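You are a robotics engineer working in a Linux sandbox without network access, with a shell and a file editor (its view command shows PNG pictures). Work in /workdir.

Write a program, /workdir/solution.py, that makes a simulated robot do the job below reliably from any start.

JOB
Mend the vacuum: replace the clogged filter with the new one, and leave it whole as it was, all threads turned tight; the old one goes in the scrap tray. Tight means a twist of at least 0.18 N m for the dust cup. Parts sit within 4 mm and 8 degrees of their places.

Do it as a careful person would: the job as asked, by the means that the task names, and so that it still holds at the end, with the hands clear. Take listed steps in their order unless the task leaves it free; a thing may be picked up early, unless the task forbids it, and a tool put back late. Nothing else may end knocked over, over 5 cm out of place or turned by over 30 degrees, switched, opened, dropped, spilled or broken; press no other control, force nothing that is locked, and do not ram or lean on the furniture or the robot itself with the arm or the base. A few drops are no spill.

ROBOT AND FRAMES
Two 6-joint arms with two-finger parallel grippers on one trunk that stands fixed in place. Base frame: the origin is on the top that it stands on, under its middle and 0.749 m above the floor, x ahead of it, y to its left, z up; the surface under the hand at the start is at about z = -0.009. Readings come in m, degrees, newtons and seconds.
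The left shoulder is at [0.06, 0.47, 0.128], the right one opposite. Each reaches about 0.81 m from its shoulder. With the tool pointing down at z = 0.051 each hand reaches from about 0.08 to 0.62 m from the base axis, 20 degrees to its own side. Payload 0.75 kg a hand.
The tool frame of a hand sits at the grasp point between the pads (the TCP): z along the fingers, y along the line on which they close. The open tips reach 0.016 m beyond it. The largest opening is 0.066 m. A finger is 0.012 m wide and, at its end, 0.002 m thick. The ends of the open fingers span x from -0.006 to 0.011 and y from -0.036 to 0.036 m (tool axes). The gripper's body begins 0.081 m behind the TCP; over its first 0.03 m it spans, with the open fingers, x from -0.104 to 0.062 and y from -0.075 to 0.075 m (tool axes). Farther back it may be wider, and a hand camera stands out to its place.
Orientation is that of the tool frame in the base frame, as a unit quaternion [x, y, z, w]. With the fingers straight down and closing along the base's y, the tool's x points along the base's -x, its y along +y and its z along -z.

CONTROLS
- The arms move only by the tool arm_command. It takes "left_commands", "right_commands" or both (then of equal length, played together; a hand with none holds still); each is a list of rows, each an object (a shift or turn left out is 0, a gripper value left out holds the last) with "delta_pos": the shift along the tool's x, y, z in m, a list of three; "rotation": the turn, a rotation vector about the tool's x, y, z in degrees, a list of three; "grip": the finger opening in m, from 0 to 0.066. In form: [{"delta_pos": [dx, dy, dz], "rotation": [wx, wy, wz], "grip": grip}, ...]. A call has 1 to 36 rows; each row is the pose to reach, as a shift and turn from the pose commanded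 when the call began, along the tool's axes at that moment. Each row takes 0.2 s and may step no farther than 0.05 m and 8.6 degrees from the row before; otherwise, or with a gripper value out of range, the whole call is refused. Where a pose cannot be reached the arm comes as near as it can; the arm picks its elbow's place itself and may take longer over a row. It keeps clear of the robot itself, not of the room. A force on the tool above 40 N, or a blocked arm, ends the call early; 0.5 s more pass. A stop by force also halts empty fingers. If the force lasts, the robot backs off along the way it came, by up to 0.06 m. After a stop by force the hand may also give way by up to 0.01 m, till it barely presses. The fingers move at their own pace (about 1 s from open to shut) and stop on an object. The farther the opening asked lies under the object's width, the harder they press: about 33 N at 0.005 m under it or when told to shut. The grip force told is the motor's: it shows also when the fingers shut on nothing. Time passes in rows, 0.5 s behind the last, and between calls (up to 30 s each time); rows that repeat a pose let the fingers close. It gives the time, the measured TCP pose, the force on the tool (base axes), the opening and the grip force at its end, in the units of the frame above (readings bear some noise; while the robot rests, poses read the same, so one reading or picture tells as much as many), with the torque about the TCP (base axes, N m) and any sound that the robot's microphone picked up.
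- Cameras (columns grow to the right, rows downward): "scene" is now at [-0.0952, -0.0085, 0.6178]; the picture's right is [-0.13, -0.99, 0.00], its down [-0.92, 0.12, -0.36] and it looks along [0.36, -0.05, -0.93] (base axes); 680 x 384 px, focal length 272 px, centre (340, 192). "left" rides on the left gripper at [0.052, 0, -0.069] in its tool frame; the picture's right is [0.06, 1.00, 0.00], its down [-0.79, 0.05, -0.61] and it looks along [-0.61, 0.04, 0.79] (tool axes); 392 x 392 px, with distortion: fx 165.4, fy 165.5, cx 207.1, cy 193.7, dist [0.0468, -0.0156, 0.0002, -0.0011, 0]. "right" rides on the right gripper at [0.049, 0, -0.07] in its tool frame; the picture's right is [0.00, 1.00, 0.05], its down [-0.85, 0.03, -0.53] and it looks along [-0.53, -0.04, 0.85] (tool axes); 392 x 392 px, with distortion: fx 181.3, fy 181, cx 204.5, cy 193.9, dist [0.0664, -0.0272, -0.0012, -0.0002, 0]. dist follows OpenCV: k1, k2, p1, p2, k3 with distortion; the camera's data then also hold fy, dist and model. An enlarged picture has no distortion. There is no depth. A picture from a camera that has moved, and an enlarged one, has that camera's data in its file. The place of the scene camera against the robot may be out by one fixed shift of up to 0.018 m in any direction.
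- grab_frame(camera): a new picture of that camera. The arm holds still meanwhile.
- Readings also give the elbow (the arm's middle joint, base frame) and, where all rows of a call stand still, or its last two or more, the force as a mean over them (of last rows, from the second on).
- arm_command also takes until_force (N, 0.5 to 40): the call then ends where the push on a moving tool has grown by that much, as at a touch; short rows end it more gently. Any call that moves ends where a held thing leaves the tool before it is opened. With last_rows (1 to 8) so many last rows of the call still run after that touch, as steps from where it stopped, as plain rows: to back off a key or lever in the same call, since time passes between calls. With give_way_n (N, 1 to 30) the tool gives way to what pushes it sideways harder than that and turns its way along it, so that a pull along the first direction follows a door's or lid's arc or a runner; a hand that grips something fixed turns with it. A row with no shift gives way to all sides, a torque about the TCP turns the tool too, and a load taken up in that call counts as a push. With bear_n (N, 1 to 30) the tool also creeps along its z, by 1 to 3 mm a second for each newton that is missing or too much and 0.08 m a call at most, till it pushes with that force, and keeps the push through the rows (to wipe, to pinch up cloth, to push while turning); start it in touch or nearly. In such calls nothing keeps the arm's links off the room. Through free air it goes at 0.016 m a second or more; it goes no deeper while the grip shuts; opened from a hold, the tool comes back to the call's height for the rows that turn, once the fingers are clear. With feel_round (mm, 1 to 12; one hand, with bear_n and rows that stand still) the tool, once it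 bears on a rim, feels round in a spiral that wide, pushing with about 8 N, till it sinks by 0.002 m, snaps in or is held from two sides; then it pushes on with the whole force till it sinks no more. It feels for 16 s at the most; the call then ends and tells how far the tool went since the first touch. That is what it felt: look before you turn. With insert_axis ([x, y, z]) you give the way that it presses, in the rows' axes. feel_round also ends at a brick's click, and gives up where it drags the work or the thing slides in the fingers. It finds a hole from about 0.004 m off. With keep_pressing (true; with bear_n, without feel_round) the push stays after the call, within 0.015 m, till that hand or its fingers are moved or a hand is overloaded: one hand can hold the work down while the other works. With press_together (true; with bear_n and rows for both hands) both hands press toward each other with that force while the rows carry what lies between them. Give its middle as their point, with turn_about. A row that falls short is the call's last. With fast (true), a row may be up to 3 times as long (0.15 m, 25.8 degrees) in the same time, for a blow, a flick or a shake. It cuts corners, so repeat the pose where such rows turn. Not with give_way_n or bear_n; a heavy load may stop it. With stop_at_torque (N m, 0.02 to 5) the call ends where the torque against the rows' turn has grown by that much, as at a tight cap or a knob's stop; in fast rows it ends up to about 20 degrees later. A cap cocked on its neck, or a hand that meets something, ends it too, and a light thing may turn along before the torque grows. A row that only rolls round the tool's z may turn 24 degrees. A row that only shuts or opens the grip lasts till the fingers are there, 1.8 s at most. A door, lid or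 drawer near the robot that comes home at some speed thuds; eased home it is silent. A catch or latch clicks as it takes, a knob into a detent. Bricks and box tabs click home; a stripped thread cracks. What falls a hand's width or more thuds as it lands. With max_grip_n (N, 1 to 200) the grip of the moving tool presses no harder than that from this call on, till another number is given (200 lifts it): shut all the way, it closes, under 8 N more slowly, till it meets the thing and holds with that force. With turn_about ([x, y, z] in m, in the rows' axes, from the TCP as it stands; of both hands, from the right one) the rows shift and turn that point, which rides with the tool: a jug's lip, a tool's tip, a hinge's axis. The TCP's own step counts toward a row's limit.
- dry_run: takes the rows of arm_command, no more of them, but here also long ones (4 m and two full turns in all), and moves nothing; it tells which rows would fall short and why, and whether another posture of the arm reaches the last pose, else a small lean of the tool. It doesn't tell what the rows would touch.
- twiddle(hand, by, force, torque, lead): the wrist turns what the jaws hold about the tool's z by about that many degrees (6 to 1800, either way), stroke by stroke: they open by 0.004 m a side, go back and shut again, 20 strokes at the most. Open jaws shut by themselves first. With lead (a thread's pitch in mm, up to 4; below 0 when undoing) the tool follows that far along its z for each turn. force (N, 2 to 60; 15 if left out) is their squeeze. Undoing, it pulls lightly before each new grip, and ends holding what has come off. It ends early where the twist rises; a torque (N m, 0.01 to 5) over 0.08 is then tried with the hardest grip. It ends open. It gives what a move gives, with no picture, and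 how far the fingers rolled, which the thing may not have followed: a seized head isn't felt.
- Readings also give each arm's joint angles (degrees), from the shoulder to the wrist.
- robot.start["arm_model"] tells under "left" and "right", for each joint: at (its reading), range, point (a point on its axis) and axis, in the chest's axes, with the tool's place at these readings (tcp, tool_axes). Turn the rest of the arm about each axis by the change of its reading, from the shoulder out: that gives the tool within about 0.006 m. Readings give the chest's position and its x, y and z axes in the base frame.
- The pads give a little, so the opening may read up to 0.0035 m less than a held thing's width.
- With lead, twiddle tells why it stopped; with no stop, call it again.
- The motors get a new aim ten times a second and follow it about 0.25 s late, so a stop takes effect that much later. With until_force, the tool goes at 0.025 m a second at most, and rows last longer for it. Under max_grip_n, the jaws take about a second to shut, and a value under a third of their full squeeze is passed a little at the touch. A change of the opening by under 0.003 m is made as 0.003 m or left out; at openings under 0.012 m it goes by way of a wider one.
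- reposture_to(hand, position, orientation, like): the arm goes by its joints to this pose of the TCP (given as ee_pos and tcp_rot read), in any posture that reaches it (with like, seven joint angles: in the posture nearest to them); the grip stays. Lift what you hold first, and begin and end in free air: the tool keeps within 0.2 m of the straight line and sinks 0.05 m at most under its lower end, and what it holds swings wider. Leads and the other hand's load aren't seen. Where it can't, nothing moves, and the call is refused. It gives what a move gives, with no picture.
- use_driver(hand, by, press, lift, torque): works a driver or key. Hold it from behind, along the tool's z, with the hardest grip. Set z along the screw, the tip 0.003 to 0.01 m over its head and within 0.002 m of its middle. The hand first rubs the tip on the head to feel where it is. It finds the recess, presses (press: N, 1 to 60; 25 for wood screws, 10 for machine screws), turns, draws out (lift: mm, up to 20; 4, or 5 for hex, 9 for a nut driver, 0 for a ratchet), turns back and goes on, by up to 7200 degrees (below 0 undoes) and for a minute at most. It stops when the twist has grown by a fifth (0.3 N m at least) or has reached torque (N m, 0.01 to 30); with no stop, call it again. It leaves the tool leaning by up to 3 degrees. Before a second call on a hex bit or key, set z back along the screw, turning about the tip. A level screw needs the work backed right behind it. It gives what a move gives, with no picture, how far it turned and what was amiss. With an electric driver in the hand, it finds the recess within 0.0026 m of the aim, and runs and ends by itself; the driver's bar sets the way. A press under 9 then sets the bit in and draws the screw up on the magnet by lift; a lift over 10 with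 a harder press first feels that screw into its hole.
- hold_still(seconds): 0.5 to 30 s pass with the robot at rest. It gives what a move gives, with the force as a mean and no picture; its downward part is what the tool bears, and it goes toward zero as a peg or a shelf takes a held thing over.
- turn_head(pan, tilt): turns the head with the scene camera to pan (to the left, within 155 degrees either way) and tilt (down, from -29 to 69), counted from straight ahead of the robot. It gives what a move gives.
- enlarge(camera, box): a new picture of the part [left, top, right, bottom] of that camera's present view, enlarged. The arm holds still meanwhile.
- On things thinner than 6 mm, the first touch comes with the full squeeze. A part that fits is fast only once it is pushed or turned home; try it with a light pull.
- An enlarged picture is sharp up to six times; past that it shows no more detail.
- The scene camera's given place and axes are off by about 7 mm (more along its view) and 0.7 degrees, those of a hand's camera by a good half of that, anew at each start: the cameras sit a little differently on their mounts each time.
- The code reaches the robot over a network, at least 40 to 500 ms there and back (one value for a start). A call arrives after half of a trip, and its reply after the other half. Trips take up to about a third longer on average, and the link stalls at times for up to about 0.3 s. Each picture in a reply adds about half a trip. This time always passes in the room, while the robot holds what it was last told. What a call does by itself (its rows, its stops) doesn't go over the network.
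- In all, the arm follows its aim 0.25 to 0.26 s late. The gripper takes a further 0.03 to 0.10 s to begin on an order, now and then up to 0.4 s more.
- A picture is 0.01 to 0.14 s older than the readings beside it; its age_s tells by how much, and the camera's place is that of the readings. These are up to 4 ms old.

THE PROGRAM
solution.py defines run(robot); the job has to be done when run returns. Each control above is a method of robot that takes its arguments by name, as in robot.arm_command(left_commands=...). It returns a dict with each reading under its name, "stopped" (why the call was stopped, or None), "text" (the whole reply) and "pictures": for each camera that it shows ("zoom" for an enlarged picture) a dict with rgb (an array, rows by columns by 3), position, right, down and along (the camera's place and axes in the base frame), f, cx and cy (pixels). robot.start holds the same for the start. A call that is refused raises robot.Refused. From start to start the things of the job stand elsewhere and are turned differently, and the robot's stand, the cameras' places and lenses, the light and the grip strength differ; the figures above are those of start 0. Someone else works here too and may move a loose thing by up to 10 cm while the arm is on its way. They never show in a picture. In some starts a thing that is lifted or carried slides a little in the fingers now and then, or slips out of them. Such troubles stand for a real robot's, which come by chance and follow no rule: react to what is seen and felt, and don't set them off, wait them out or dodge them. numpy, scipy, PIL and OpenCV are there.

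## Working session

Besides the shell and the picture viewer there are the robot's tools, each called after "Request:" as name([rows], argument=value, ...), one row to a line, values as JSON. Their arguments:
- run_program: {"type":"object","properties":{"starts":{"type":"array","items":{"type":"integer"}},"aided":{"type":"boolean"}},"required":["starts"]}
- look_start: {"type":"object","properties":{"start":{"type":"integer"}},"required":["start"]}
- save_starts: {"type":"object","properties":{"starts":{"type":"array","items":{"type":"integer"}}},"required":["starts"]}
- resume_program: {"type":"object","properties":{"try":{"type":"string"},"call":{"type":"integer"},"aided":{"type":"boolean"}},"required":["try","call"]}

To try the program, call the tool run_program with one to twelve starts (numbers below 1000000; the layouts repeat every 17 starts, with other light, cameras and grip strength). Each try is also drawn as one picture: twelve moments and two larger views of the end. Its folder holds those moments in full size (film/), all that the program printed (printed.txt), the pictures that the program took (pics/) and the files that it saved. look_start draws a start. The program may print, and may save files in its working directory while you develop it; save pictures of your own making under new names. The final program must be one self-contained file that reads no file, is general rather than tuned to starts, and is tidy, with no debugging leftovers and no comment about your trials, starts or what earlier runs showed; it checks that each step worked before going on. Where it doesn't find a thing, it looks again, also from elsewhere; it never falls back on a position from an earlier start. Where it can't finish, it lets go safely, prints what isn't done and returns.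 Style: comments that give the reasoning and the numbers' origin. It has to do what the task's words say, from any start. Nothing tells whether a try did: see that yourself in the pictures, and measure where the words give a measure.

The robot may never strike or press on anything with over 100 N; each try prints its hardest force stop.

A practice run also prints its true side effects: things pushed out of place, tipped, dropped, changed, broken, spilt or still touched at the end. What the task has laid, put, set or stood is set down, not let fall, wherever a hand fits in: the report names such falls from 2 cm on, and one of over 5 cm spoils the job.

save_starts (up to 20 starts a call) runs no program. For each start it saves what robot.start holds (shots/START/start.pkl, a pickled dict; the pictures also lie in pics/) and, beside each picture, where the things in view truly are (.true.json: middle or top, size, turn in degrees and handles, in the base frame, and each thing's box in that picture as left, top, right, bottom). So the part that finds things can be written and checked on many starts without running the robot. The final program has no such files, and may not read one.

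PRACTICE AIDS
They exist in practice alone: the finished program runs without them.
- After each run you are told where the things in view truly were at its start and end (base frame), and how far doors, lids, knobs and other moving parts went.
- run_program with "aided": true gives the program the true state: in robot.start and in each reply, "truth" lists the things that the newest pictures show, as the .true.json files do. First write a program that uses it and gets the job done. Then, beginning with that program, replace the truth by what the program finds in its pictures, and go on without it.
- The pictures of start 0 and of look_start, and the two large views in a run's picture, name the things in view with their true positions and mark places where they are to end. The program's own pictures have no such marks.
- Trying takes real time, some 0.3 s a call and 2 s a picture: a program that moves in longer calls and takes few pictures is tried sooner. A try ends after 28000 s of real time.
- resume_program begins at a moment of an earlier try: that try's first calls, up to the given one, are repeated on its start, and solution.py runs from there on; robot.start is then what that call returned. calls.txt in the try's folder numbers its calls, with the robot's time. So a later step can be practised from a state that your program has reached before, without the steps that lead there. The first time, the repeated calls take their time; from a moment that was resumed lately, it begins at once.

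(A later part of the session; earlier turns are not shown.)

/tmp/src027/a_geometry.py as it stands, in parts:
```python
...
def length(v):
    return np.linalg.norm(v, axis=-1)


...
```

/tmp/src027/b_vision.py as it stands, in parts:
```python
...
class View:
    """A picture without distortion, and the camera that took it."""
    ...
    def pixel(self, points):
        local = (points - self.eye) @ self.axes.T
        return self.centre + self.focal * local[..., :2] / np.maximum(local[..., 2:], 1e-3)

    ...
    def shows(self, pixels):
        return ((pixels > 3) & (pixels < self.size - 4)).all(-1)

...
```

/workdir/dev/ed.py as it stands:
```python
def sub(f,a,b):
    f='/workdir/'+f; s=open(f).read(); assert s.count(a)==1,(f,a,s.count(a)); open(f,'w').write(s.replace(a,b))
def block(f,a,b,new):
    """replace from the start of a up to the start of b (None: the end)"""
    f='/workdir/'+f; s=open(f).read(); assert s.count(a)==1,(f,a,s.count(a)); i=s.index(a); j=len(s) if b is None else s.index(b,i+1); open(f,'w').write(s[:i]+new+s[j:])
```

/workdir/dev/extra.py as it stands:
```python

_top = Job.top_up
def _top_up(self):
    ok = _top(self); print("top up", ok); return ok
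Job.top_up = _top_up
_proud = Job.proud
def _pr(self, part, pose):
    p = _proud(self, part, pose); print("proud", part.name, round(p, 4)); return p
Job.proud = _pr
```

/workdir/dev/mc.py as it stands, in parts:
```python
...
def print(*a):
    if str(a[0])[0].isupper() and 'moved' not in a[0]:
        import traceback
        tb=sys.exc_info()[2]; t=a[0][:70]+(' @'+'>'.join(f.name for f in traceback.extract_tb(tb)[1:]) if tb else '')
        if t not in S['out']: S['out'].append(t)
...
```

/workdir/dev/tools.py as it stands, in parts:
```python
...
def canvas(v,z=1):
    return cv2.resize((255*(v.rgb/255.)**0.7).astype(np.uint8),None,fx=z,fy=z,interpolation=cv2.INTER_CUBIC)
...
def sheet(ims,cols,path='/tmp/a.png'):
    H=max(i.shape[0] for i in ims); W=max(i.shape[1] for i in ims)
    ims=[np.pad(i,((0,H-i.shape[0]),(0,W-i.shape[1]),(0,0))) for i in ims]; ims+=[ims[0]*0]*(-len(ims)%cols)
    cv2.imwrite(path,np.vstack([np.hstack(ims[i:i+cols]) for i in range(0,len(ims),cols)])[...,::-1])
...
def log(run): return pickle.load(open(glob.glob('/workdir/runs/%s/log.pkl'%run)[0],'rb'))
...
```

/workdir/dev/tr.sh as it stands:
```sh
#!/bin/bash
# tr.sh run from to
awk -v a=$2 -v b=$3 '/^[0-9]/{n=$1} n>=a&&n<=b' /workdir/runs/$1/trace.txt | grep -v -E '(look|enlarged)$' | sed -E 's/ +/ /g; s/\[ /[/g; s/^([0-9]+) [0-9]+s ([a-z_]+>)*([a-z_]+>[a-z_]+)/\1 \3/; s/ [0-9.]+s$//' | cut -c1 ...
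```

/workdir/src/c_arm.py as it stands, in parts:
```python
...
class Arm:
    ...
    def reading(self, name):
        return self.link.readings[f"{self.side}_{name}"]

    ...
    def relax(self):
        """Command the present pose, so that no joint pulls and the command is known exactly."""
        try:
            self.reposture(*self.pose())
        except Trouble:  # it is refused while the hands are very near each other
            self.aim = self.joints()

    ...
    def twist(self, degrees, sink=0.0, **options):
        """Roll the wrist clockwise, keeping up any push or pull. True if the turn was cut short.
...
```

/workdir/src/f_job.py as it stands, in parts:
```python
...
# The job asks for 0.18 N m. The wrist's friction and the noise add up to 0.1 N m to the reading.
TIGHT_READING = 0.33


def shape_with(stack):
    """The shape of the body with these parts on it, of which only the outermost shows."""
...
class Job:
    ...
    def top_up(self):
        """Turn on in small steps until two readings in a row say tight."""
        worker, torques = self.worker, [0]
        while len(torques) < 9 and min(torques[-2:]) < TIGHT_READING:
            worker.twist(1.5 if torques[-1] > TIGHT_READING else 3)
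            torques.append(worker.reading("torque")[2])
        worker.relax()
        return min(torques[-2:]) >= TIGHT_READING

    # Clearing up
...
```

Request:
run_program(starts=[42,68,214,211,97,98,99,100,101,86,87,96], aided=true)

```text
start 42: the program ran to its end; ended at 912 s after 477 calls; force stops 0; side effects: none; picture: runs/033_start42/film.png
truly, at the start (base frame, m): vacuum body middle [0.136, -0.286, 0.035], turned -172.0 degrees; new filter middle [0.166, 0.082, 0.013], turned -111.0 degrees; steel filter cage middle [0.136, -0.286, 0.102], turned -172.0 degrees; dust cup middle [0.136, -0.286, 0.119], turned -172.0 degrees; clogged filter middle [0.136, -0.286, 0.095], turned -172.0 degrees; scrap tray inside top [0.313, 0.34, -0.006], turned -109.0 degrees; scrap tray middle [0.313, 0.34, 0.004], turned -109.0 degrees
truly, at the end (base frame, m): vacuum body middle [0.137, -0.286, 0.035], turned -172.0 degrees; new filter middle [0.137, -0.287, 0.095], turned -71.0 degrees; steel filter cage middle [0.136, -0.287, 0.102], turned -154.0 degrees; dust cup middle [0.137, -0.286, 0.119], turned -135.0 degrees; clogged filter middle [0.31, 0.329, 0.017], turned -173.0 degrees; scrap tray inside top [0.315, 0.339, -0.006], turned -109.0 degrees; scrap tray middle [0.315, 0.339, 0.004], turned -109.0 degrees

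start 68: the program ran to its end; ended at 746 s after 409 calls; force stops 0; side effects: none; picture: runs/033_start68/film.png
truly, at the start (base frame, m): vacuum body middle [0.078, 0.271, 0.038], turned 139.0 degrees; new filter middle [0.064, 0.133, 0.015], turned -154.0 degrees; steel filter cage middle [0.078, 0.271, 0.108], turned 139.0 degrees; dust cup middle [0.078, 0.271, 0.127], turned -139.0 degrees; clogged filter middle [0.078, 0.271, 0.101], turned 139.0 degrees; scrap tray inside top [0.081, -0.281, -0.005], turned 94.0 degrees; scrap tray middle [0.081, -0.281, 0.005], turned 94.0 degrees
truly, at the end (base frame, m): vacuum body middle [0.078, 0.274, 0.038], turned 138.0 degrees; new filter middle [0.078, 0.274, 0.101], turned 114.0 degrees; steel filter cage middle [0.077, 0.274, 0.108], turned 144.0 degrees; dust cup middle [0.078, 0.274, 0.126], turned -69.0 degrees; clogged filter middle [0.068, -0.271, 0.019], turned -140.0 degrees; scrap tray inside top [0.081, -0.279, -0.005], turned 94.0 degrees; scrap tray middle [0.081, -0.279, 0.005], turned 94.0 degrees
[53 73s] Trouble: the new filter has been moved.

start 214: the program ran to its end; ended at 754 s after 426 calls; force stops 0; side effects: none; picture: runs/033_start214/film.png
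truly, at the start (base frame, m): vacuum body middle [0.321, -0.26, 0.043], turned -95.0 degrees; new filter middle [0.407, -0.326, 0.019], turned -140.0 degrees; steel filter cage middle [0.321, -0.26, 0.114], turned -95.0 degrees; dust cup middle [0.321, -0.26, 0.132], turned -95.0 degrees; clogged filter middle [0.321, -0.26, 0.107], turned -95.0 degrees; scrap tray inside top [0.134, 0.255, -0.001], turned -91.0 degrees; vacuum leaflet middle [0.498, -0.051, 0.123], turned -79.0 degrees; scrap tray middle [0.134, 0.255, 0.009], turned -91.0 degrees
truly, at the end (base frame, m): vacuum body middle [0.319, -0.261, 0.043], turned -95.0 degrees; new filter middle [0.319, -0.261, 0.107], turned -19.0 degrees; steel filter cage middle [0.319, -0.261, 0.114], turned -64.0 degrees; dust cup middle [0.319, -0.261, 0.132], turned -57.0 degrees; clogged filter middle [0.133, 0.249, 0.023], turned -99.0 degrees; scrap tray inside top [0.135, 0.253, -0.001], turned -91.0 degrees; scrap tray middle [0.135, 0.253, 0.009], turned -91.0 degrees

start 211: the program ran to its end; ended at 725 s after 416 calls; force stops 0; side effects: none; picture: runs/033_start211/film.png
truly, at the start (base frame, m): vacuum body middle [0.056, -0.216, 0.045], turned -33.0 degrees; new filter middle [0.238, -0.402, 0.022], turned 95.0 degrees; steel filter cage middle [0.056, -0.216, 0.115], turned -33.0 degrees; dust cup middle [0.056, -0.216, 0.133], turned -33.0 degrees; scrap tray inside top [0.221, 0.177, 0.002], turned -128.0 degrees; vacuum leaflet middle [0.439, -0.233, 0.123], turned -100.0 degrees; scrap tray middle [0.221, 0.177, 0.012], turned -128.0 degrees
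truly, at the end (base frame, m): vacuum body middle [0.057, -0.217, 0.045], turned -32.0 degrees; steel filter cage middle [0.057, -0.218, 0.115], turned -48.0 degrees; dust cup middle [0.057, -0.217, 0.133], turned -20.0 degrees; clogged filter middle [0.209, 0.166, 0.025], turned -102.0 degrees; vacuum leaflet middle [0.439, -0.233, 0.123], turned -100.0 degrees; scrap tray middle [0.222, 0.176, 0.012], turned -128.0 degrees

start 97: the program ran to its end; ended at 744 s after 477 calls; force stops 0; side effects: none; picture: runs/033_start97/film.png
truly, at the start (base frame, m): vacuum body middle [0.1, -0.079, 0.039], turned -136.0 degrees; new filter middle [0.079, -0.186, 0.018], turned -82.0 degrees; steel filter cage middle [0.1, -0.079, 0.103], turned -136.0 degrees; dust cup middle [0.1, -0.079, 0.12], turned -35.0 degrees; scrap tray inside top [0.215, 0.225, 0.0], turned -131.0 degrees; vacuum leaflet middle [0.345, -0.17, 0.125], turned -131.0 degrees; scrap tray middle [0.215, 0.225, 0.009], turned -131.0 degrees
truly, at the end (base frame, m): vacuum body middle [0.099, -0.079, 0.039], turned -136.0 degrees; new filter middle [0.099, -0.079, 0.096], turned -64.0 degrees; steel filter cage middle [0.098, -0.079, 0.103], turned -65.0 degrees; dust cup middle [0.099, -0.079, 0.119], turned -41.0 degrees; clogged filter middle [0.206, 0.211, 0.021], turned -165.0 degrees; scrap tray inside top [0.215, 0.225, 0.0], turned -131.0 degrees; vacuum leaflet middle [0.345, -0.17, 0.125], turned -131.0 degrees; scrap tray middle [0.215, 0.225, 0.009], turned -131.0 degrees

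start 98: the program ran to its end; ended at 736 s after 448 calls; force stops 0; side effects: none; picture: runs/033_start98/film.png
truly, at the start (base frame, m): vacuum body middle [0.317, -0.322, 0.039], turned -59.0 degrees; new filter middle [0.235, -0.501, 0.016], turned -126.0 degrees; steel filter cage middle [0.317, -0.322, 0.105], turned -59.0 degrees; dust cup middle [0.317, -0.322, 0.123], turned 53.0 degrees; clogged filter middle [0.317, -0.322, 0.098], turned -59.0 degrees; scrap tray inside top [0.109, 0.276, -0.003], turned -134.0 degrees; scrap tray middle [0.109, 0.276, 0.007], turned -134.0 degrees
truly, at the end (base frame, m): vacuum body middle [0.317, -0.322, 0.039], turned -61.0 degrees; new filter middle [0.318, -0.323, 0.098], turned 5.0 degrees; steel filter cage middle [0.317, -0.322, 0.105], turned -88.0 degrees; dust cup middle [0.317, -0.322, 0.122], turned 50.0 degrees; clogged filter middle [0.105, 0.268, 0.02], turned -66.0 degrees; scrap tray inside top [0.109, 0.274, -0.003], turned -134.0 degrees; scrap tray middle [0.109, 0.274, 0.007], turned -134.0 degrees
[185 313s] Trouble: the new filter has been moved.

start 99: the program ran to its end; ended at 663 s after 405 calls; force stops 0; side effects: none; picture: runs/033_start99/film.png
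truly, at the start (base frame, m): vacuum body middle [0.135, -0.243, 0.044], turned -81.0 degrees; new filter middle [0.088, -0.278, 0.021], turned 104.0 degrees; steel filter cage middle [0.135, -0.243, 0.112], turned -81.0 degrees; dust cup middle [0.135, -0.243, 0.13], turned -81.0 degrees; clogged filter middle [0.135, -0.243, 0.106], turned -81.0 degrees; scrap tray inside top [0.272, 0.273, 0.002], turned -92.0 degrees; vacuum leaflet middle [0.482, -0.267, 0.121], turned -97.0 degrees; scrap tray middle [0.272, 0.273, 0.012], turned -92.0 degrees
truly, at the end (base frame, m): vacuum body middle [0.136, -0.245, 0.044], turned -81.0 degrees; new filter middle [0.136, -0.245, 0.106], turned 124.0 degrees; steel filter cage middle [0.136, -0.245, 0.112], turned -76.0 degrees; dust cup middle [0.136, -0.245, 0.13], turned -107.0 degrees; clogged filter middle [0.272, 0.271, 0.025], turned -106.0 degrees; scrap tray inside top [0.273, 0.273, 0.002], turned -92.0 degrees; vacuum leaflet middle [0.482, -0.267, 0.121], turned -97.0 degrees; scrap tray middle [0.273, 0.273, 0.012], turned -92.0 degrees

start 100: the program ran to its end; ended at 727 s after 425 calls; force stops 0; side effects: none; picture: runs/033_start100/film.png
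truly, at the start (base frame, m): vacuum body middle [0.46, -0.122, 0.036], turned -179.0 degrees; new filter middle [0.253, -0.272, 0.013], turned -160.0 degrees; steel filter cage middle [0.46, -0.122, 0.102], turned -179.0 degrees; dust cup middle [0.46, -0.122, 0.12], turned -139.0 degrees; clogged filter middle [0.46, -0.122, 0.096], turned -179.0 degrees; scrap tray inside top [0.175, -0.075, -0.005], turned 139.0 degrees; scrap tray middle [0.175, -0.075, 0.004], turned 139.0 degrees; vacuum leaflet middle [0.648, -0.068, 0.115], turned -97.0 degrees
truly, at the end (base frame, m): vacuum body middle [0.459, -0.129, 0.036], turned 180.0 degrees; new filter middle [0.458, -0.129, 0.096], turned -60.0 degrees; steel filter cage middle [0.459, -0.129, 0.102], turned 173.0 degrees; dust cup middle [0.459, -0.129, 0.119], turned -127.0 degrees; clogged filter middle [0.172, -0.076, 0.017], turned 129.0 degrees; scrap tray inside top [0.175, -0.074, -0.005], turned 139.0 degrees

start 101: the program ran to its end; ended at 803 s after 454 calls; force stops 0; side effects: none; picture: runs/033_start101/film.png
truly, at the start (base frame, m): vacuum body middle [0.298, -0.003, 0.042], turned -81.0 degrees; new filter middle [0.286, -0.196, 0.02], turned -50.0 degrees; steel filter cage middle [0.298, -0.003, 0.108], turned -81.0 degrees; dust cup middle [0.298, -0.003, 0.126], turned 6.0 degrees; clogged filter middle [0.298, -0.003, 0.102], turned -81.0 degrees; scrap tray inside top [0.109, 0.183, 0.001], turned -89.0 degrees; vacuum leaflet middle [0.519, -0.044, 0.127], turned -100.0 degrees; scrap tray middle [0.109, 0.183, 0.011], turned -89.0 degrees
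truly, at the end (base frame, m): vacuum body middle [0.297, -0.008, 0.042], turned -81.0 degrees; new filter middle [0.296, -0.007, 0.102], turned 4.0 degrees; steel filter cage middle [0.297, -0.007, 0.108], turned -93.0 degrees; dust cup middle [0.297, -0.008, 0.125], turned 59.0 degrees; clogged filter middle [0.112, 0.178, 0.024], turned -83.0 degrees; scrap tray inside top [0.109, 0.182, 0.001], turned -89.0 degrees

start 86: the program ran to its end; ended at 751 s after 379 calls; force stops 0; side effects: none; picture: runs/033_start86/film.png
truly, at the start (base frame, m): vacuum body middle [0.204, -0.076, 0.048], turned -118.0 degrees; new filter middle [0.153, -0.208, 0.023], turned 68.0 degrees; steel filter cage middle [0.204, -0.076, 0.12], turned -118.0 degrees; dust cup middle [0.204, -0.076, 0.139], turned -118.0 degrees; clogged filter middle [0.204, -0.076, 0.113], turned -118.0 degrees; scrap tray inside top [0.115, 0.217, 0.003], turned -89.0 degrees; vacuum leaflet middle [0.353, 0.049, 0.129], turned -79.0 degrees; scrap tray middle [0.115, 0.217, 0.012], turned -89.0 degrees
truly, at the end (base frame, m): vacuum body middle [0.201, -0.077, 0.048], turned -118.0 degrees; new filter middle [0.202, -0.078, 0.113], turned 42.0 degrees; steel filter cage middle [0.201, -0.077, 0.12], turned -119.0 degrees; dust cup middle [0.201, -0.077, 0.139], turned -94.0 degrees; clogged filter middle [0.11, 0.217, 0.027], turned -138.0 degrees; scrap tray inside top [0.115, 0.217, 0.003], turned -89.0 degrees; scrap tray middle [0.115, 0.217, 0.012], turned -89.0 degrees; vacuum leaflet middle [0.353, 0.049, 0.129], turned -79.0 degrees

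start 87: the program ran to its end; ended at 774 s after 373 calls; force stops 0; side effects: none; picture: runs/033_start87/film.png
truly, at the start (base frame, m): vacuum body middle [0.174, -0.064, 0.04], turned -87.0 degrees; new filter middle [0.072, -0.117, 0.016], turned 15.0 degrees; steel filter cage middle [0.174, -0.064, 0.112], turned -87.0 degrees; dust cup middle [0.174, -0.064, 0.132], turned 39.0 degrees; clogged filter middle [0.174, -0.064, 0.105], turned -87.0 degrees; scrap tray inside top [0.437, 0.265, -0.005], turned -130.0 degrees; vacuum leaflet middle [0.39, -0.083, 0.119], turned -102.0 degrees; scrap tray middle [0.437, 0.265, 0.005], turned -130.0 degrees
truly, at the end (base frame, m): vacuum body middle [0.176, -0.064, 0.04], turned -86.0 degrees; new filter middle [0.176, -0.064, 0.105], turned 30.0 degrees; steel filter cage middle [0.177, -0.065, 0.112], turned -94.0 degrees; dust cup middle [0.176, -0.064, 0.131], turned 60.0 degrees; clogged filter middle [0.429, 0.259, 0.02], turned -32.0 degrees; scrap tray inside top [0.438, 0.265, -0.005], turned -130.0 degrees; vacuum leaflet middle [0.39, -0.083, 0.119], turned -102.0 degrees; scrap tray middle [0.438, 0.265, 0.005], turned -130.0 degrees

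start 96: the program ran to its end; ended at 871 s after 426 calls; force stops 0; side effects: none; picture: runs/033_start96/film.png
truly, at the start (base frame, m): vacuum body middle [0.306, -0.255, 0.04], turned -122.0 degrees; new filter middle [0.286, -0.068, 0.017], turned -24.0 degrees; steel filter cage middle [0.306, -0.255, 0.108], turned -122.0 degrees; dust cup middle [0.306, -0.255, 0.126], turned -45.0 degrees; clogged filter middle [0.306, -0.255, 0.101], turned -122.0 degrees; scrap tray inside top [0.258, 0.075, -0.003], turned 166.0 degrees
truly, at the end (base frame, m): vacuum body middle [0.307, -0.256, 0.04], turned -121.0 degrees; new filter middle [0.307, -0.256, 0.101], turned -41.0 degrees; steel filter cage middle [0.307, -0.257, 0.108], turned -134.0 degrees; dust cup middle [0.307, -0.256, 0.126], turned -122.0 degrees; clogged filter middle [0.261, 0.084, 0.021], turned -109.0 degrees; scrap tray inside top [0.259, 0.074, -0.003], turned 166.0 degrees
```

```bash
cd /workdir; cat > /tmp/n.py <<'E'
exec(open('/workdir/dev/tools.py').read())
import collections
out=collections.defaultdict(list)
for d in sorted(glob.glob('/workdir/runs/0[23][0-9]_start*/log.pkl')):
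    r=d.split('/')[-2]
    if r[:3]<'023': continue
    L=[e for e in log(r) if e['kind'] in('call','start')]; T={}; rel0=None; tilt={}
    for e in L:
        for t in e['rep'].get('truth') or []:
            T[t['name']]=t; tilt[t['name']]=max(tilt.get(t['name'],0),t.get('tilt') or 0)
        if rel0 is None and 'dust cup' in T and 'vacuum body' in T: rel0=(T['dust cup']['yaw']-T['vacuum body']['yaw']+180)%360-180
    rel=(T['dust cup']['yaw']-T['vacuum body']['yaw']+180)%360-180
    C=[e for e in L if e.get('name')=='arm_command']; h=lambda e:'left' if 'left_commands' in e['args'] else 'right'
    tq=[e['rep'][h(e)+'_torque'][2] for e in C if 'top_up' in e['where']]
    if not tq: continue
    out[int(r.split('start')[1])%17].append((rel0,rel,tq[-1]))
    if r[:3]=='033':
        m=max(C,key=lambda e:length(np.array(e['rep'][h(e)+'_wrist_force'])))
        print(r,'torques',tq,'maxF',m['rep'][h(m)+'_wrist_force'],m['where'][-30:],'tilt',{k[-6:]:v for k,v in tilt.items() if v>5 and 'leaf' not in k})
for l in sorted(out): print(l,'start',out[l][0][0],'end',[(int(a),b) for _,a,b in out[l]])
E
python3 /tmp/n.py
```

```text
033_start100 torques [0.33, 0.35] maxF [9.8, -22.5, -11.5] ped>clear_view>let_go>shift>go tilt {}
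033_start101 torques [0.28, 0.38, 0.36] maxF [-7.9, -16.9, -9.1] ready>set_up>take>hover>travel tilt {}
033_start211 torques [0.31, 0.36, 0.38] maxF [0.8, 2.4, 23.9] remove>put>set_down>press_down tilt {}
033_start214 torques [0.22, 0.28, 0.29, 0.38, 0.41] maxF [-2.2, -3.1, 26.4] remove>put>set_down>press_down tilt {}
033_start42 torques [0.33, 0.36] maxF [-0.7, -3.6, 21.2] install>insert>press_down tilt {}
033_start68 torques [0.34, 0.38] maxF [-0.9, -4.0, 23.3] scrap>set_down>press_down tilt {}
033_start86 torques [0.33, 0.31, 0.36, 0.42] maxF [-5.2, -22.6, -10.3] scrap>stage>put>bring>travel tilt {}
033_start87 torques [0.3, 0.39, 0.41] maxF [1.6, 0.9, 26.2] remove>put>set_down>press_down tilt {}
033_start96 torques [0.37, 0.41] maxF [-11.5, -18.6, -8.2] remove>put>bring>travel tilt {}
033_start97 torques [0.26, 0.37, 0.4] maxF [0.9, -2.3, 21.6] remove>put>set_down>press_down tilt {}
033_start98 torques [0.37, 0.37] maxF [6.2, -18.4, -7.2] st>inspect>hold_body>settle>go tilt {}
033_start99 torques [0.33, 0.42] maxF [0.5, 1.7, 22.7] tidy>put>set_down>press_down tilt {}
0 start 82.0 end [(133, 0.4), (130, 0.42), (157, 0.34), (141, 0.4), (153, 0.38)]
1 start 0.0 end [(28, 0.34), (112, 0.35), (31, 0.39), (24, 0.42)]
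2 start 126.0 end [(150, 0.4), (174, 0.41), (175, 0.38), (146, 0.41)]
3 start 0.0 end [(-18, 0.37), (-22, 0.38), (-18, 0.34)]
4 start 78.0 end [(157, 0.44), (160, 0.38), (157, 0.36)]
5 start 147.0 end [(-154, 0.4), (-158, 0.35)]
6 start 114.0 end [(175, 0.33), (-179, 0.36)]
7 start 0.0 end [(11, 0.36), (11, 0.44), (13, 0.34), (16, 0.38), (12, 0.38)]
8 start 0.0 end [(36, 0.4), (42, 0.37), (43, 0.37), (39, 0.37), (37, 0.36)]
9 start 0.0 end [(-26, 0.36), (-28, 0.33), (-26, 0.38)]
10 start 0.0 end [(35, 0.36), (40, 0.36), (40, 0.37), (38, 0.41)]
11 start 77.0 end [(1, 0.39), (79, 0.5), (-1, 0.41)]
12 start 101.0 end [(-23, 0.43), (22, 0.4), (7, 0.37), (95, 0.4)]
13 start 112.0 end [(109, 0.36), (108, 0.35), (107, 0.39), (111, 0.37)]
14 start 0.0 end [(-24, 0.37), (-31, 0.39), (-28, 0.43), (-26, 0.42)]
15 start 40.0 end [(21, 0.46), (29, 0.33), (53, 0.35)]
16 start 87.0 end [(149, 0.37), (107, 0.44), (140, 0.36)]
```

```bash
cd /workdir; grep -n "top_up" runs/033_start97/trace.txt | cut -c1-150;  grep -n "top_up" runs/033_start42/trace.txt | cut -c1-150; cat > solution.py <<'E'
def run(robot):
    out=[]
    for k in range(22):
        r=robot.arm_command(right_commands=[{"rotation":[0,0,-1]},{"rotation":[0,0,-2]}])
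        T={t['name']:t for t in r.get('truth') or []}
        out.append((r['right_torque'][2], T['dust cup']['yaw']-T['vacuum body']['yaw'] if 'dust cup' in T and 'vacuum body' in T else None))
    print(out)
    raise SystemExit(1)
E
```

```text
475:378 594s tighten>top_up>twist r [ 179.6 -107.   116.2] F[0 2 2] T0.26 w47.5 g27
476:379 595s tighten>top_up>twist r [ 179.6 -107.   116.1] F[-1 -1  0] T0.37 w47.5 g27
477:380 596s tighten>top_up>twist r [ 179.6 -107.   116.2] F[1 4 1] T0.4 w47.5 g27
478:381 597s tighten>top_up>relax>reposture r [ 179.6 -107.   116.2] F[1 4 0] T0.01 w47.5 g27
509:410 785s tighten>top_up>twist r [ 150.8 -226.7  116.3] F[-2 -4  0] T0.33 w48.7 g26
510:411 786s tighten>top_up>twist r [ 150.9 -226.7  116.3] F[-1 -3  0] T0.36 w48.7 g27
511:412 787s tighten>top_up>relax>reposture r [ 150.8 -226.7  116.3] F[-1 -2  0] T0.09 w48.7 g26
```

Request:
resume_program(try="033_start97", call=381, aided=true)

```text
start 97: the program crashed; ended at 619 s after 22 calls; force stops 0; side effects: kv body is still touched; kv cup is still touched; picture: runs/034_start97/film.png
truly, at the start (base frame, m): vacuum body middle [0.1, -0.079, 0.039], turned -136.0 degrees; new filter middle [0.079, -0.186, 0.018], turned -82.0 degrees; steel filter cage middle [0.1, -0.079, 0.103], turned -136.0 degrees; dust cup middle [0.1, -0.079, 0.12], turned -35.0 degrees; scrap tray inside top [0.215, 0.225, 0.0], turned -131.0 degrees; vacuum leaflet middle [0.345, -0.17, 0.125], turned -131.0 degrees; scrap tray middle [0.215, 0.225, 0.009], turned -131.0 degrees
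truly, at the end (base frame, m): vacuum body middle [0.184, -0.112, 0.039], turned -137.0 degrees; new filter middle [0.184, -0.112, 0.096], turned -65.0 degrees; steel filter cage middle [0.183, -0.111, 0.103], turned -66.0 degrees; dust cup middle [0.184, -0.112, 0.12], turned 2.0 degrees; clogged filter middle [0.066, -0.225, 0.018], turned -178.0 degrees; vacuum leaflet middle [0.345, -0.17, 0.125], turned -131.0 degrees; scrap tray middle [0.215, 0.225, 0.009], turned -131.0 degrees
[(-0.28, 96.0), (-0.28, 98.0), (-0.24, 100.0), (-0.2, 102.0), (-0.21, 104.0), (-0.26, 106.0), (-0.22, 108.0), (-0.13, 110.0), (-0.09, 113.0), (-0.05, 115.0), (-0.04, 117.0), (-0.11, 119.0), (-0.11, 121.0), (-0.07, 123.0), (-0.05, 125.0), (-0.1, 127.0), (-0.11, 129.0), (-0.13, 131.0), (-0.02, 133.0), (-0.08, 135.0), (-0.1, 137.0), (-0.13, 139.0)]
```

```bash
cd /workdir; cat > solution.py <<'E'
def run(robot):
    for sign,n in ((1,16),(-1,26),(1,26)):
        out=[]
        for k in range(n):
            r=robot.arm_command(right_commands=[{"rotation":[0,0,sign]},{"rotation":[0,0,2*sign]}])
            T={t['name']:t for t in r.get('truth') or []}
            out.append('%.2f/%d/%d'%(r['right_torque'][2], T['dust cup']['yaw']-T['vacuum body']['yaw'], T['vacuum body']['yaw']))
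            if 'crack' in r['text'] or r['stopped']: out.append('!!'+str(r['stopped'])+' crack'*('crack' in r['text']))
        print(' '.join(out))
    raise SystemExit(1)
E
grep "tighten>twist" runs/033_start97/trace.txt runs/033_start42/trace.txt | cut -c1-260 | sed 's/runs.033_//; s/trace.txt//'
```

```text
start97/:335 485s tighten>twist r [ 180.7 -106.9  118.3] F[1 1 9] T0.01 w47.7 g27
start97/:340 498s tighten>twist r [ 180.8 -106.7  116.4] F[1 1 9] T0.05 w46.3 g27
start97/:345 514s tighten>twist r [ 180.5 -107.3  116.3] F[-2 -6  6] T0.1 w47.7 g27
start97/:350 527s tighten>twist r [ 181.1 -106.2  118.1] F[ 1 -1  7] T-0.01 w46.4 g27
start97/:356 542s tighten>twist r [ 180.7 -106.7  115.7] F[ 0 -1  6] T0.05 w47.7 g27
start97/:361 556s tighten>twist r [ 180.8 -106.6  116. ] F[2 1 7] T-0.01 w46.5 g26
start97/:366 570s tighten>twist r [ 180.4 -106.9  114.7] F[1 0 6] T0.04 w47.6 g27
start97/:371 582s tighten>twist r [ 180.6 -106.7  112.9] F[-1 -5  6] T0.18 w46.7 g27
start97/:376 592s tighten>twist r [ 179.6 -107.1  116.1] F[-1 -2  3] T-0.24 w47.5 g28 !! stopped in row 3 (right hand): the torque grew by the amount asked; the commanded pose is now the measured one  
start97/:377 593s tighten>twist>relax>reposture r [ 179.6 -107.1  116.2] F[1 4 5] T-0.05 w47.5 g27
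start42/:363 665s tighten>twist r [ 151.6 -227.3  120.2] F[ 1  2 12] T0.05 w49.0 g27
start42/:369 679s tighten>twist r [ 150.5 -228.   117.7] F[ 2  0 12] T0.01 w49.3 g27 {new filter [ 155 -236   95] t0 y-71.0} {cage [ 154 -236  102] t0 y-154.0}
start42/:375 695s tighten>twist r [ 150.5 -227.8  119.4] F[-1 -1  7] T0.09 w49.0 g27
start42/:380 709s tighten>twist r [ 150.4 -227.9  115.9] F[ 1  1 11] T0.06 w49.6 g27
start42/:386 724s tighten>twist r [ 151.2 -226.5  118.9] F[ 2  0 10] T0.07 w49.0 g28
start42/:391 739s tighten>twist r [ 150.8 -227.4  116.1] F[-2 -4  6] T0.08 w49.6 g27
start42/:398 756s tighten>twist r [ 150.5 -227.2  117.6] F[ 1 -2  6] T0.12 w49.0 g27
start42/:403 770s tighten>twist r [ 150.5 -227.8  115. ] F[3 0 9] T0.03 w49.9 g27
start42/:408 783s tighten>twist r [ 151.  -226.7  116.2] F[ 0 -3  4] T-0.32 w48.7 g27 !! stopped in row 8 (right hand): the torque grew by the amount asked; the commanded pose is now the measured one  
start42/:409 784s tighten>twist>relax>reposture r [ 151.1 -226.7  116.3] F[ 1 -3  0] T-0.02 w48.7 g27
```

Request:
resume_program(try="033_start97", call=381, aided=true)

```text
start 97: the program crashed; ended at 665 s after 68 calls; force stops 0; side effects: kv body is still touched; kv cup is still touched; picture: runs/035_start97/film.png
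truly, at the start (base frame, m): vacuum body middle [0.1, -0.079, 0.039], turned -136.0 degrees; new filter middle [0.079, -0.186, 0.018], turned -82.0 degrees; steel filter cage middle [0.1, -0.079, 0.103], turned -136.0 degrees; dust cup middle [0.1, -0.079, 0.12], turned -35.0 degrees; scrap tray inside top [0.215, 0.225, 0.0], turned -131.0 degrees; vacuum leaflet middle [0.345, -0.17, 0.125], turned -131.0 degrees; scrap tray middle [0.215, 0.225, 0.009], turned -131.0 degrees
truly, at the end (base frame, m): vacuum body middle [0.182, -0.109, 0.04], turned -146.0 degrees; new filter middle [0.182, -0.109, 0.097], turned -75.0 degrees; steel filter cage middle [0.181, -0.109, 0.103], turned -75.0 degrees; dust cup middle [0.182, -0.11, 0.12], turned -60.0 degrees; clogged filter middle [0.066, -0.225, 0.018], turned -178.0 degrees; scrap tray inside top [0.215, 0.225, 0.0], turned -131.0 degrees; vacuum leaflet middle [0.345, -0.17, 0.125], turned -131.0 degrees; scrap tray middle [0.215, 0.225, 0.009], turned -131.0 degrees
0.28/95/-137 0.33/93/-137 0.44/91/-137 0.46/90/-137 0.42/88/-137 0.38/86/-137 0.22/86/-137 0.29/86/-137 0.43/86/-137 0.67/86/-137 0.54/85/-138 0.55/86/-141 0.69/86/-142 0.70/86/-143 0.78/86/-144 0.77/86/-145
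0.38/86/-145 -0.07/86/-145 -0.34/87/-145 -0.33/89/-145 -0.44/91/-145 -0.41/93/-145 -0.41/95/-145 -0.35/97/-145 -0.31/99/-145 -0.26/101/-145 -0.25/103/-145 -0.20/106/-145 -0.17/108/-145 -0.16/110/-145 -0.16/112/-145 -0.11/114/-145 -0.04/116/-145 -0.08/118/-145 -0.08/120/-145 -0.08/122/-145 -0.07/124/-145 -0.07/126/-145 -0.04/128/-145 -0.14/130/-145 -0.11/132/-145 -0.10/134/-145
0.01/133/-145 0.05/131/-145 0.05/129/-145 0.05/127/-145 0.06/125/-145 0.05/123/-145 0.06/121/-145 0.03/119/-145 0.05/117/-145 0.04/115/-145 0.06/113/-145 0.10/111/-145 0.13/109/-145 0.13/107/-145 0.17/105/-145 0.18/103/-145 0.23/101/-145 0.25/100/-145 0.29/98/-145 0.36/96/-145 0.33/94/-145 0.31/92/-145 0.34/90/-145 0.42/88/-145 0.41/87/-145 0.56/85/-145
```

```bash
cd /workdir; cat > /tmp/e.py <<'E'
exec(open('/workdir/dev/ed.py').read())
J='src/f_job.py'
sub(J,'''TIGHT_READING = 0.33
''','''TIGHT_READING = 0.33
# The twist rises evenly over the thread's last 30 degrees, and reads this much where the cup meets its stop.
HOME_READING = 0.42
''')
sub(J,'''        """Turn on in small steps until two readings in a row say tight."""''',
'''        """Turn on in small steps until two readings in a row say tight, then a little more. True if it got tight."""''')
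sub(J,'''        worker.relax()
        return min(torques[-2:]) >= TIGHT_READING
''','''        tight = min(torques[-2:]) >= TIGHT_READING
        for _ in range(4):
            if tight and worker.reading("torque")[2] < HOME_READING:
                worker.twist(1.5)
        worker.relax()
        return tight
''')
E
grep -q HOME_READING src/f_job.py || python3 /tmp/e.py; awk 'length>120{print FILENAME":"FNR": "length}' src/*.py; ./build.sh dev dev/extra.py
```

```text
1952 solution.py
```

Request:
run_program(starts=[105,106,107,108,110,111,112,114,115,117], aided=true)

```text
start 105: the program ran to its end; ended at 637 s after 394 calls; force stops 0; side effects: none; picture: runs/036_start105/film.png
truly, at the start (base frame, m): vacuum body middle [0.316, -0.107, 0.041], turned -144.0 degrees; new filter middle [0.491, -0.3, 0.016], turned 160.0 degrees; steel filter cage middle [0.316, -0.107, 0.113], turned -144.0 degrees; dust cup middle [0.316, -0.107, 0.131], turned -144.0 degrees; clogged filter middle [0.316, -0.107, 0.106], turned -144.0 degrees; scrap tray inside top [0.198, 0.318, -0.005], turned -126.0 degrees; vacuum leaflet middle [0.529, 0.063, 0.124], turned -91.0 degrees; scrap tray middle [0.198, 0.318, 0.005], turned -126.0 degrees
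truly, at the end (base frame, m): vacuum body middle [0.319, -0.108, 0.041], turned -143.0 degrees; new filter middle [0.32, -0.108, 0.106], turned -137.0 degrees; steel filter cage middle [0.32, -0.108, 0.113], turned -167.0 degrees; dust cup middle [0.319, -0.108, 0.131], turned -168.0 degrees; clogged filter middle [0.197, 0.317, 0.02], turned -139.0 degrees; scrap tray inside top [0.199, 0.317, -0.005], turned -126.0 degrees; scrap tray middle [0.199, 0.317, 0.005], turned -126.0 degrees

start 106: the program ran to its end; ended at 649 s after 381 calls; force stops 0; side effects: none; picture: runs/036_start106/film.png
truly, at the start (base frame, m): vacuum body middle [0.232, -0.108, 0.047], turned -89.0 degrees; new filter middle [0.371, 0.039, 0.023], turned 118.0 degrees; steel filter cage middle [0.232, -0.108, 0.118], turned -89.0 degrees; dust cup middle [0.232, -0.108, 0.137], turned -11.0 degrees; clogged filter middle [0.232, -0.108, 0.111], turned -89.0 degrees; scrap tray inside top [0.301, 0.373, 0.003], turned -76.0 degrees; vacuum leaflet middle [0.524, 0.115, 0.129], turned -80.0 degrees; scrap tray middle [0.301, 0.373, 0.013], turned -76.0 degrees
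truly, at the end (base frame, m): vacuum body middle [0.233, -0.109, 0.047], turned -89.0 degrees; new filter middle [0.233, -0.109, 0.111], turned 166.0 degrees; steel filter cage middle [0.234, -0.11, 0.118], turned -84.0 degrees; dust cup middle [0.233, -0.109, 0.137], turned 58.0 degrees; clogged filter middle [0.298, 0.369, 0.027], turned 29.0 degrees; scrap tray inside top [0.302, 0.373, 0.003], turned -76.0 degrees; scrap tray middle [0.302, 0.373, 0.013], turned -76.0 degrees

start 107: the program ran to its end; ended at 659 s after 392 calls; force stops 0; side effects: none; picture: runs/036_start107/film.png
truly, at the start (base frame, m): vacuum body middle [0.362, -0.136, 0.042], turned -52.0 degrees; new filter middle [0.333, -0.333, 0.021], turned 89.0 degrees; steel filter cage middle [0.362, -0.136, 0.104], turned -52.0 degrees; dust cup middle [0.362, -0.136, 0.122], turned 95.0 degrees; clogged filter middle [0.362, -0.136, 0.098], turned -52.0 degrees; scrap tray inside top [0.241, 0.288, 0.003], turned -73.0 degrees; scrap tray middle [0.241, 0.288, 0.013], turned -73.0 degrees; vacuum leaflet middle [0.54, 0.112, 0.122], turned -75.0 degrees
truly, at the end (base frame, m): vacuum body middle [0.362, -0.135, 0.042], turned -52.0 degrees; new filter middle [0.363, -0.135, 0.098], turned -171.0 degrees; steel filter cage middle [0.363, -0.134, 0.104], turned -42.0 degrees; dust cup middle [0.362, -0.135, 0.121], turned 144.0 degrees; clogged filter middle [0.244, 0.288, 0.024], turned -50.0 degrees; scrap tray inside top [0.243, 0.286, 0.003], turned -73.0 degrees; scrap tray middle [0.243, 0.286, 0.013], turned -73.0 degrees

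start 108: the program ran to its end; ended at 653 s after 361 calls; force stops 0; side effects: none; picture: runs/036_start108/film.png
truly, at the start (base frame, m): vacuum body middle [0.215, -0.2, 0.043], turned -71.0 degrees; new filter middle [0.377, -0.047, 0.02], turned -23.0 degrees; steel filter cage middle [0.215, -0.2, 0.113], turned -71.0 degrees; dust cup middle [0.215, -0.2, 0.133], turned 43.0 degrees; clogged filter middle [0.215, -0.2, 0.107], turned -71.0 degrees; scrap tray inside top [0.264, 0.463, -0.001], turned -65.0 degrees; scrap tray middle [0.264, 0.463, 0.009], turned -65.0 degrees
truly, at the end (base frame, m): vacuum body middle [0.213, -0.2, 0.043], turned -71.0 degrees; new filter middle [0.213, -0.2, 0.107], turned -33.0 degrees; steel filter cage middle [0.212, -0.201, 0.113], turned -56.0 degrees; dust cup middle [0.213, -0.2, 0.132], turned 137.0 degrees; clogged filter middle [0.261, 0.459, 0.023], turned -148.0 degrees; scrap tray inside top [0.265, 0.463, -0.001], turned -65.0 degrees; scrap tray middle [0.265, 0.463, 0.009], turned -65.0 degrees

start 110: the program ran to its end; ended at 943 s after 545 calls; force stops 0; side effects: none; picture: runs/036_start110/film.png
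truly, at the start (base frame, m): vacuum body middle [0.136, -0.286, 0.035], turned -172.0 degrees; new filter middle [0.166, 0.082, 0.013], turned -111.0 degrees; steel filter cage middle [0.136, -0.286, 0.102], turned -172.0 degrees; dust cup middle [0.136, -0.286, 0.119], turned -172.0 degrees; scrap tray inside top [0.313, 0.34, -0.006], turned -109.0 degrees; scrap tray middle [0.313, 0.34, 0.004], turned -109.0 degrees
truly, at the end (base frame, m): vacuum body middle [0.136, -0.287, 0.035], turned -171.0 degrees; steel filter cage middle [0.137, -0.288, 0.102], turned 154.0 degrees; dust cup middle [0.136, -0.287, 0.119], turned -135.0 degrees; clogged filter middle [0.309, 0.332, 0.017], turned -172.0 degrees; scrap tray inside top [0.314, 0.34, -0.006], turned -109.0 degrees; scrap tray middle [0.314, 0.34, 0.004], turned -109.0 degrees
[295 490s] Trouble: the cage has been moved.

start 111: the program ran to its end; ended at 914 s after 517 calls; force stops 0; side effects: none; picture: runs/036_start111/film.png
truly, at the start (base frame, m): vacuum body middle [0.259, -0.031, 0.039], turned -55.0 degrees; new filter middle [0.19, -0.461, 0.017], turned 54.0 degrees; steel filter cage middle [0.259, -0.031, 0.102], turned -55.0 degrees; dust cup middle [0.259, -0.031, 0.118], turned -55.0 degrees; clogged filter middle [0.259, -0.031, 0.096], turned -55.0 degrees; scrap tray inside top [0.359, 0.288, 0.0], turned -96.0 degrees; vacuum leaflet middle [0.517, -0.146, 0.121], turned -100.0 degrees; scrap tray middle [0.359, 0.288, 0.009], turned -96.0 degrees
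truly, at the end (base frame, m): vacuum body middle [0.259, -0.031, 0.039], turned -55.0 degrees; new filter middle [0.19, -0.461, 0.017], turned 54.0 degrees; steel filter cage middle [0.259, -0.031, 0.102], turned -55.0 degrees; dust cup middle [0.259, -0.031, 0.118], turned -55.0 degrees; clogged filter middle [0.259, -0.031, 0.096], turned -55.0 degrees; scrap tray inside top [0.359, 0.288, 0.0], turned -96.0 degrees; scrap tray middle [0.359, 0.288, 0.009], turned -96.0 degrees
[82 156s] Trouble: the new filter is not to be seen.
[168 304s] Trouble: the new filter is not to be seen.
[254 456s] Trouble: the new filter is not to be seen.
[339 603s] Trouble: the new filter is not to be seen.
[427 758s] Trouble: the new filter is not to be seen.
[513 911s] Trouble: the new filter is not to be seen.
[517 914s] Not done: find the things; get the work place ready; take the dust cup off; take the cage off; take the clogged filter off; fit the new filter; fit the cage; fit the dust cup; turn the dust cup tight; put the clogged filter in the scrap tray; leave the vacuum in its place.

start 112: the program ran to its end; ended at 719 s after 435 calls; force stops 0; side effects: none; picture: runs/036_start112/film.png
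truly, at the start (base frame, m): vacuum body middle [0.321, -0.26, 0.043], turned -95.0 degrees; new filter middle [0.407, -0.326, 0.019], turned -140.0 degrees; steel filter cage middle [0.321, -0.26, 0.114], turned -95.0 degrees; dust cup middle [0.321, -0.26, 0.132], turned -95.0 degrees; clogged filter middle [0.321, -0.26, 0.107], turned -95.0 degrees; scrap tray inside top [0.134, 0.255, -0.001], turned -90.0 degrees; scrap tray middle [0.134, 0.255, 0.009], turned -90.0 degrees
truly, at the end (base frame, m): vacuum body middle [0.32, -0.26, 0.043], turned -95.0 degrees; new filter middle [0.32, -0.26, 0.107], turned -22.0 degrees; steel filter cage middle [0.32, -0.261, 0.114], turned -88.0 degrees; dust cup middle [0.32, -0.26, 0.132], turned -62.0 degrees; clogged filter middle [0.136, 0.251, 0.023], turned -104.0 degrees; scrap tray inside top [0.134, 0.254, -0.001], turned -90.0 degrees; scrap tray middle [0.134, 0.254, 0.009], turned -90.0 degrees

start 114: the simulator could not run this start; take another

start 115: the program ran to its end; ended at 885 s after 418 calls; force stops 0; side effects: none; picture: runs/036_start115/film.png
truly, at the start (base frame, m): vacuum body middle [0.317, -0.322, 0.039], turned -59.0 degrees; new filter middle [0.235, -0.501, 0.016], turned -126.0 degrees; steel filter cage middle [0.317, -0.322, 0.105], turned -59.0 degrees; dust cup middle [0.317, -0.322, 0.123], turned 53.0 degrees; clogged filter middle [0.317, -0.322, 0.098], turned -59.0 degrees; scrap tray inside top [0.109, 0.276, -0.003], turned -134.0 degrees; scrap tray middle [0.109, 0.276, 0.007], turned -134.0 degrees
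truly, at the end (base frame, m): vacuum body middle [0.317, -0.32, 0.039], turned -59.0 degrees; new filter middle [0.316, -0.32, 0.098], turned -7.0 degrees; steel filter cage middle [0.317, -0.321, 0.105], turned -58.0 degrees; dust cup middle [0.317, -0.32, 0.122], turned 45.0 degrees; clogged filter middle [0.106, 0.271, 0.02], turned -66.0 degrees; scrap tray inside top [0.109, 0.276, -0.003], turned -134.0 degrees; scrap tray middle [0.109, 0.276, 0.007], turned -134.0 degrees

start 117: the program ran to its end; ended at 888 s after 470 calls; force stops 0; side effects: none; picture: runs/036_start117/film.png
truly, at the start (base frame, m): vacuum body middle [0.46, -0.122, 0.036], turned -179.0 degrees; new filter middle [0.253, -0.272, 0.013], turned -160.0 degrees; steel filter cage middle [0.46, -0.122, 0.102], turned -179.0 degrees; dust cup middle [0.46, -0.122, 0.12], turned -139.0 degrees; clogged filter middle [0.46, -0.122, 0.096], turned -179.0 degrees; scrap tray inside top [0.175, -0.075, -0.005], turned 139.0 degrees; scrap tray middle [0.175, -0.075, 0.004], turned 139.0 degrees
truly, at the end (base frame, m): vacuum body middle [0.458, -0.128, 0.036], turned 179.0 degrees; new filter middle [0.458, -0.128, 0.096], turned -58.0 degrees; steel filter cage middle [0.459, -0.128, 0.102], turned -175.0 degrees; dust cup middle [0.458, -0.128, 0.119], turned -159.0 degrees; clogged filter middle [0.172, -0.079, 0.017], turned 134.0 degrees; scrap tray inside top [0.175, -0.075, -0.005], turned 139.0 degrees
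[237 438s] Trouble: the cage is not where it was.
```

```bash
cd /workdir; dev/tr.sh 036_start111 1 84 130 | head -75; cat > /tmp/p.py <<'E'
exec(open('/workdir/dev/tools.py').read())
L=log('036_start111'); ims=[]; P=np.array([.19,-.461,.017])
for e in L:
    if e['kind']=='view' and 12<e['n']<84:
        v=View(e['pic'],e['eye'],e['axes']); px=v.pixel(P)
        if v.shows(px) and (P-v.eye)@v.axes[2]>0:
            print(e['n'],e['where'][-30:],px.round(),v.size,round(v.focal))
            im=canvas(v); cv2.circle(im,px.astype(int).tolist(),30,(0,255,0),1); im=im[:,-392:].copy(); cv2.putText(im,str(e['n']),(3,14),0,.5,(255,255,0)); ims.append(im)
sheet(ims[-8:],4)
E
python3 /tmp/p.py
```

```text
1 1s look_round {body [259 -31 39] t0 y-55.0} {new filter [190 -461 17] t0 y54.0} {cage [259 -31 102] t0 y-55.0} {dust cup [259 -3
2 survey>overview
3 relax>reposture l [340.2 101.4 254.8] F[4 -4 4] T0.03 w65.9 g0
4 rest>travel l [300.6 469.6 327.2] F[10 -1 7] T0.03 w65.9 g0
5 calibrate>grip l [300. 470. 327.7] F[10 -2 8] T0.02 w30.0 g0
7 calibrate>grip l [300. 470.3 327.7] F[9 -2 6] T0.02 w65.9 g0
9 relax>reposture r [305.2 -179.7 283.1] F[-2 -2 -2] T0.04 w65.9 g0
10 rest>travel r [300.4 -470.4 328.1] F[10 0 6] T0.0 w65.9 g0
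11 calibrate>grip r [299.5 -470.8 327.8] F[6 2 2] T0.01 w30.0 g0
13 calibrate>grip r [299.5 -470.8 327.8] F[0 0 -2] T0.02 w65.9 g0
16 survey>overview
17 see_tray>overview
18 search>overview
 fit vacuum: q0.86 foot [285.7 -33.9 -48.8] d [21.7 -1.9 -42.8] ax [0. -0.1]
20 search>overview
 fit vacuum: q0.87 foot [262.4 -31.7 -6. ] d [-5.6 0.3 0. ] ax [0.1 -0.1]
22 search>overview
 fit new filter: NONE
 fit new filter: NONE
 fit new filter: NONE
 fit new filter: NONE
 fit new filter: NONE
 fit new filter: NONE
29 lookouts>travel r [160.7 -253.1 325.4] F[1 0 -6] T0.02 w65.9 g0
 fit new filter: NONE
 fit new filter: NONE
 fit new filter: NONE
 fit new filter: NONE
 fit new filter: NONE
 fit new filter: NONE
37 rest>travel r [299.6 -469.9 328.8] F[-3 1 -5] T-0.03 w65.9 g0
38 lookouts>travel l [151. 247.2 327.8] F[4 -7 8] T-0.06 w65.9 g0
 fit new filter: NONE
 fit new filter: NONE
 fit new filter: NONE
 fit new filter: NONE
 fit new filter: NONE
 fit new filter: NONE
46 rest>travel l [298. 469.6 327.7] F[3 -1 -2] T0.0 w65.9 g0
47 lookouts>travel r [291.3 -407.4 328.4] F[-2 -2 -1] T0.0 w65.9 g0
 fit new filter: NONE
 fit new filter: NONE
 fit new filter: NONE
 fit new filter: NONE
 fit new filter: NONE
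 fit new filter: NONE
55 rest>travel r [300.9 -471.2 328.4] F[-7 1 -9] T0.04 w65.9 g0
56 lookouts>travel l [-53.1 254.7 329.6] F[0 -2 2] T0.07 w65.9 g0
 fit new filter: NONE
 fit new filter: NONE
 fit new filter: NONE
 fit new filter: NONE
 fit new filter: NONE
 fit new filter: NONE
64 rest>travel l [298.3 469.5 327. ] F[8 -1 6] T-0.02 w65.9 g0
65 lookouts>travel r [-43. -253.6 325.6] F[-1 4 1] T0.09 w65.9 g0
 fit new filter: NONE
 fit new filter: NONE
 fit new filter: NONE
 fit new filter: NONE
 fit new filter: NONE
 fit new filter: NONE
73 rest>travel r [300.4 -470.8 330.3] F[0 1 -5] T0.0 w65.9 g0
74 lookouts>travel l [288.6 396.7 329.2] F[-5 2 -6] T-0.04 w65.9 g0
 fit new filter: NONE
 fit new filter: NONE
 fit new filter: NONE
 fit new filter: NONE
 fit new filter: NONE
 fit new filter: NONE
82 rest>travel l [299.7 468.6 329.5] F[-8 -2 -9] T-0.06 w65.9 g0
## RAISED in look_round>find>search
## Trouble: the new filter is not to be seen.
83 relax>reposture l [299.7 468.7 329.5] F[-1 0 -4] T-0.01 w65.9 g0
84 recover>grip l [299.7 468.7 329.5] F[-2 0 -4] T0.02 w65.9 g0
16 look_round>survey>overview [504. 174.] [680 384] 237
17 nd>find_tray>see_tray>overview [504. 181.] [680 384] 237
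18 look_round>search>overview [504. 181.] [680 384] 237
20 ook_round>find>search>overview [504. 181.] [680 384] 237
22 ook_round>find>search>overview [504. 181.] [680 384] 237
39 look_round>find>search>look [134. 289.] [392 392] 190
48 look_round>find>search>look [156.  20.] [392 392] 204
57 look_round>find>search>look [349. 251.] [392 392] 190
```

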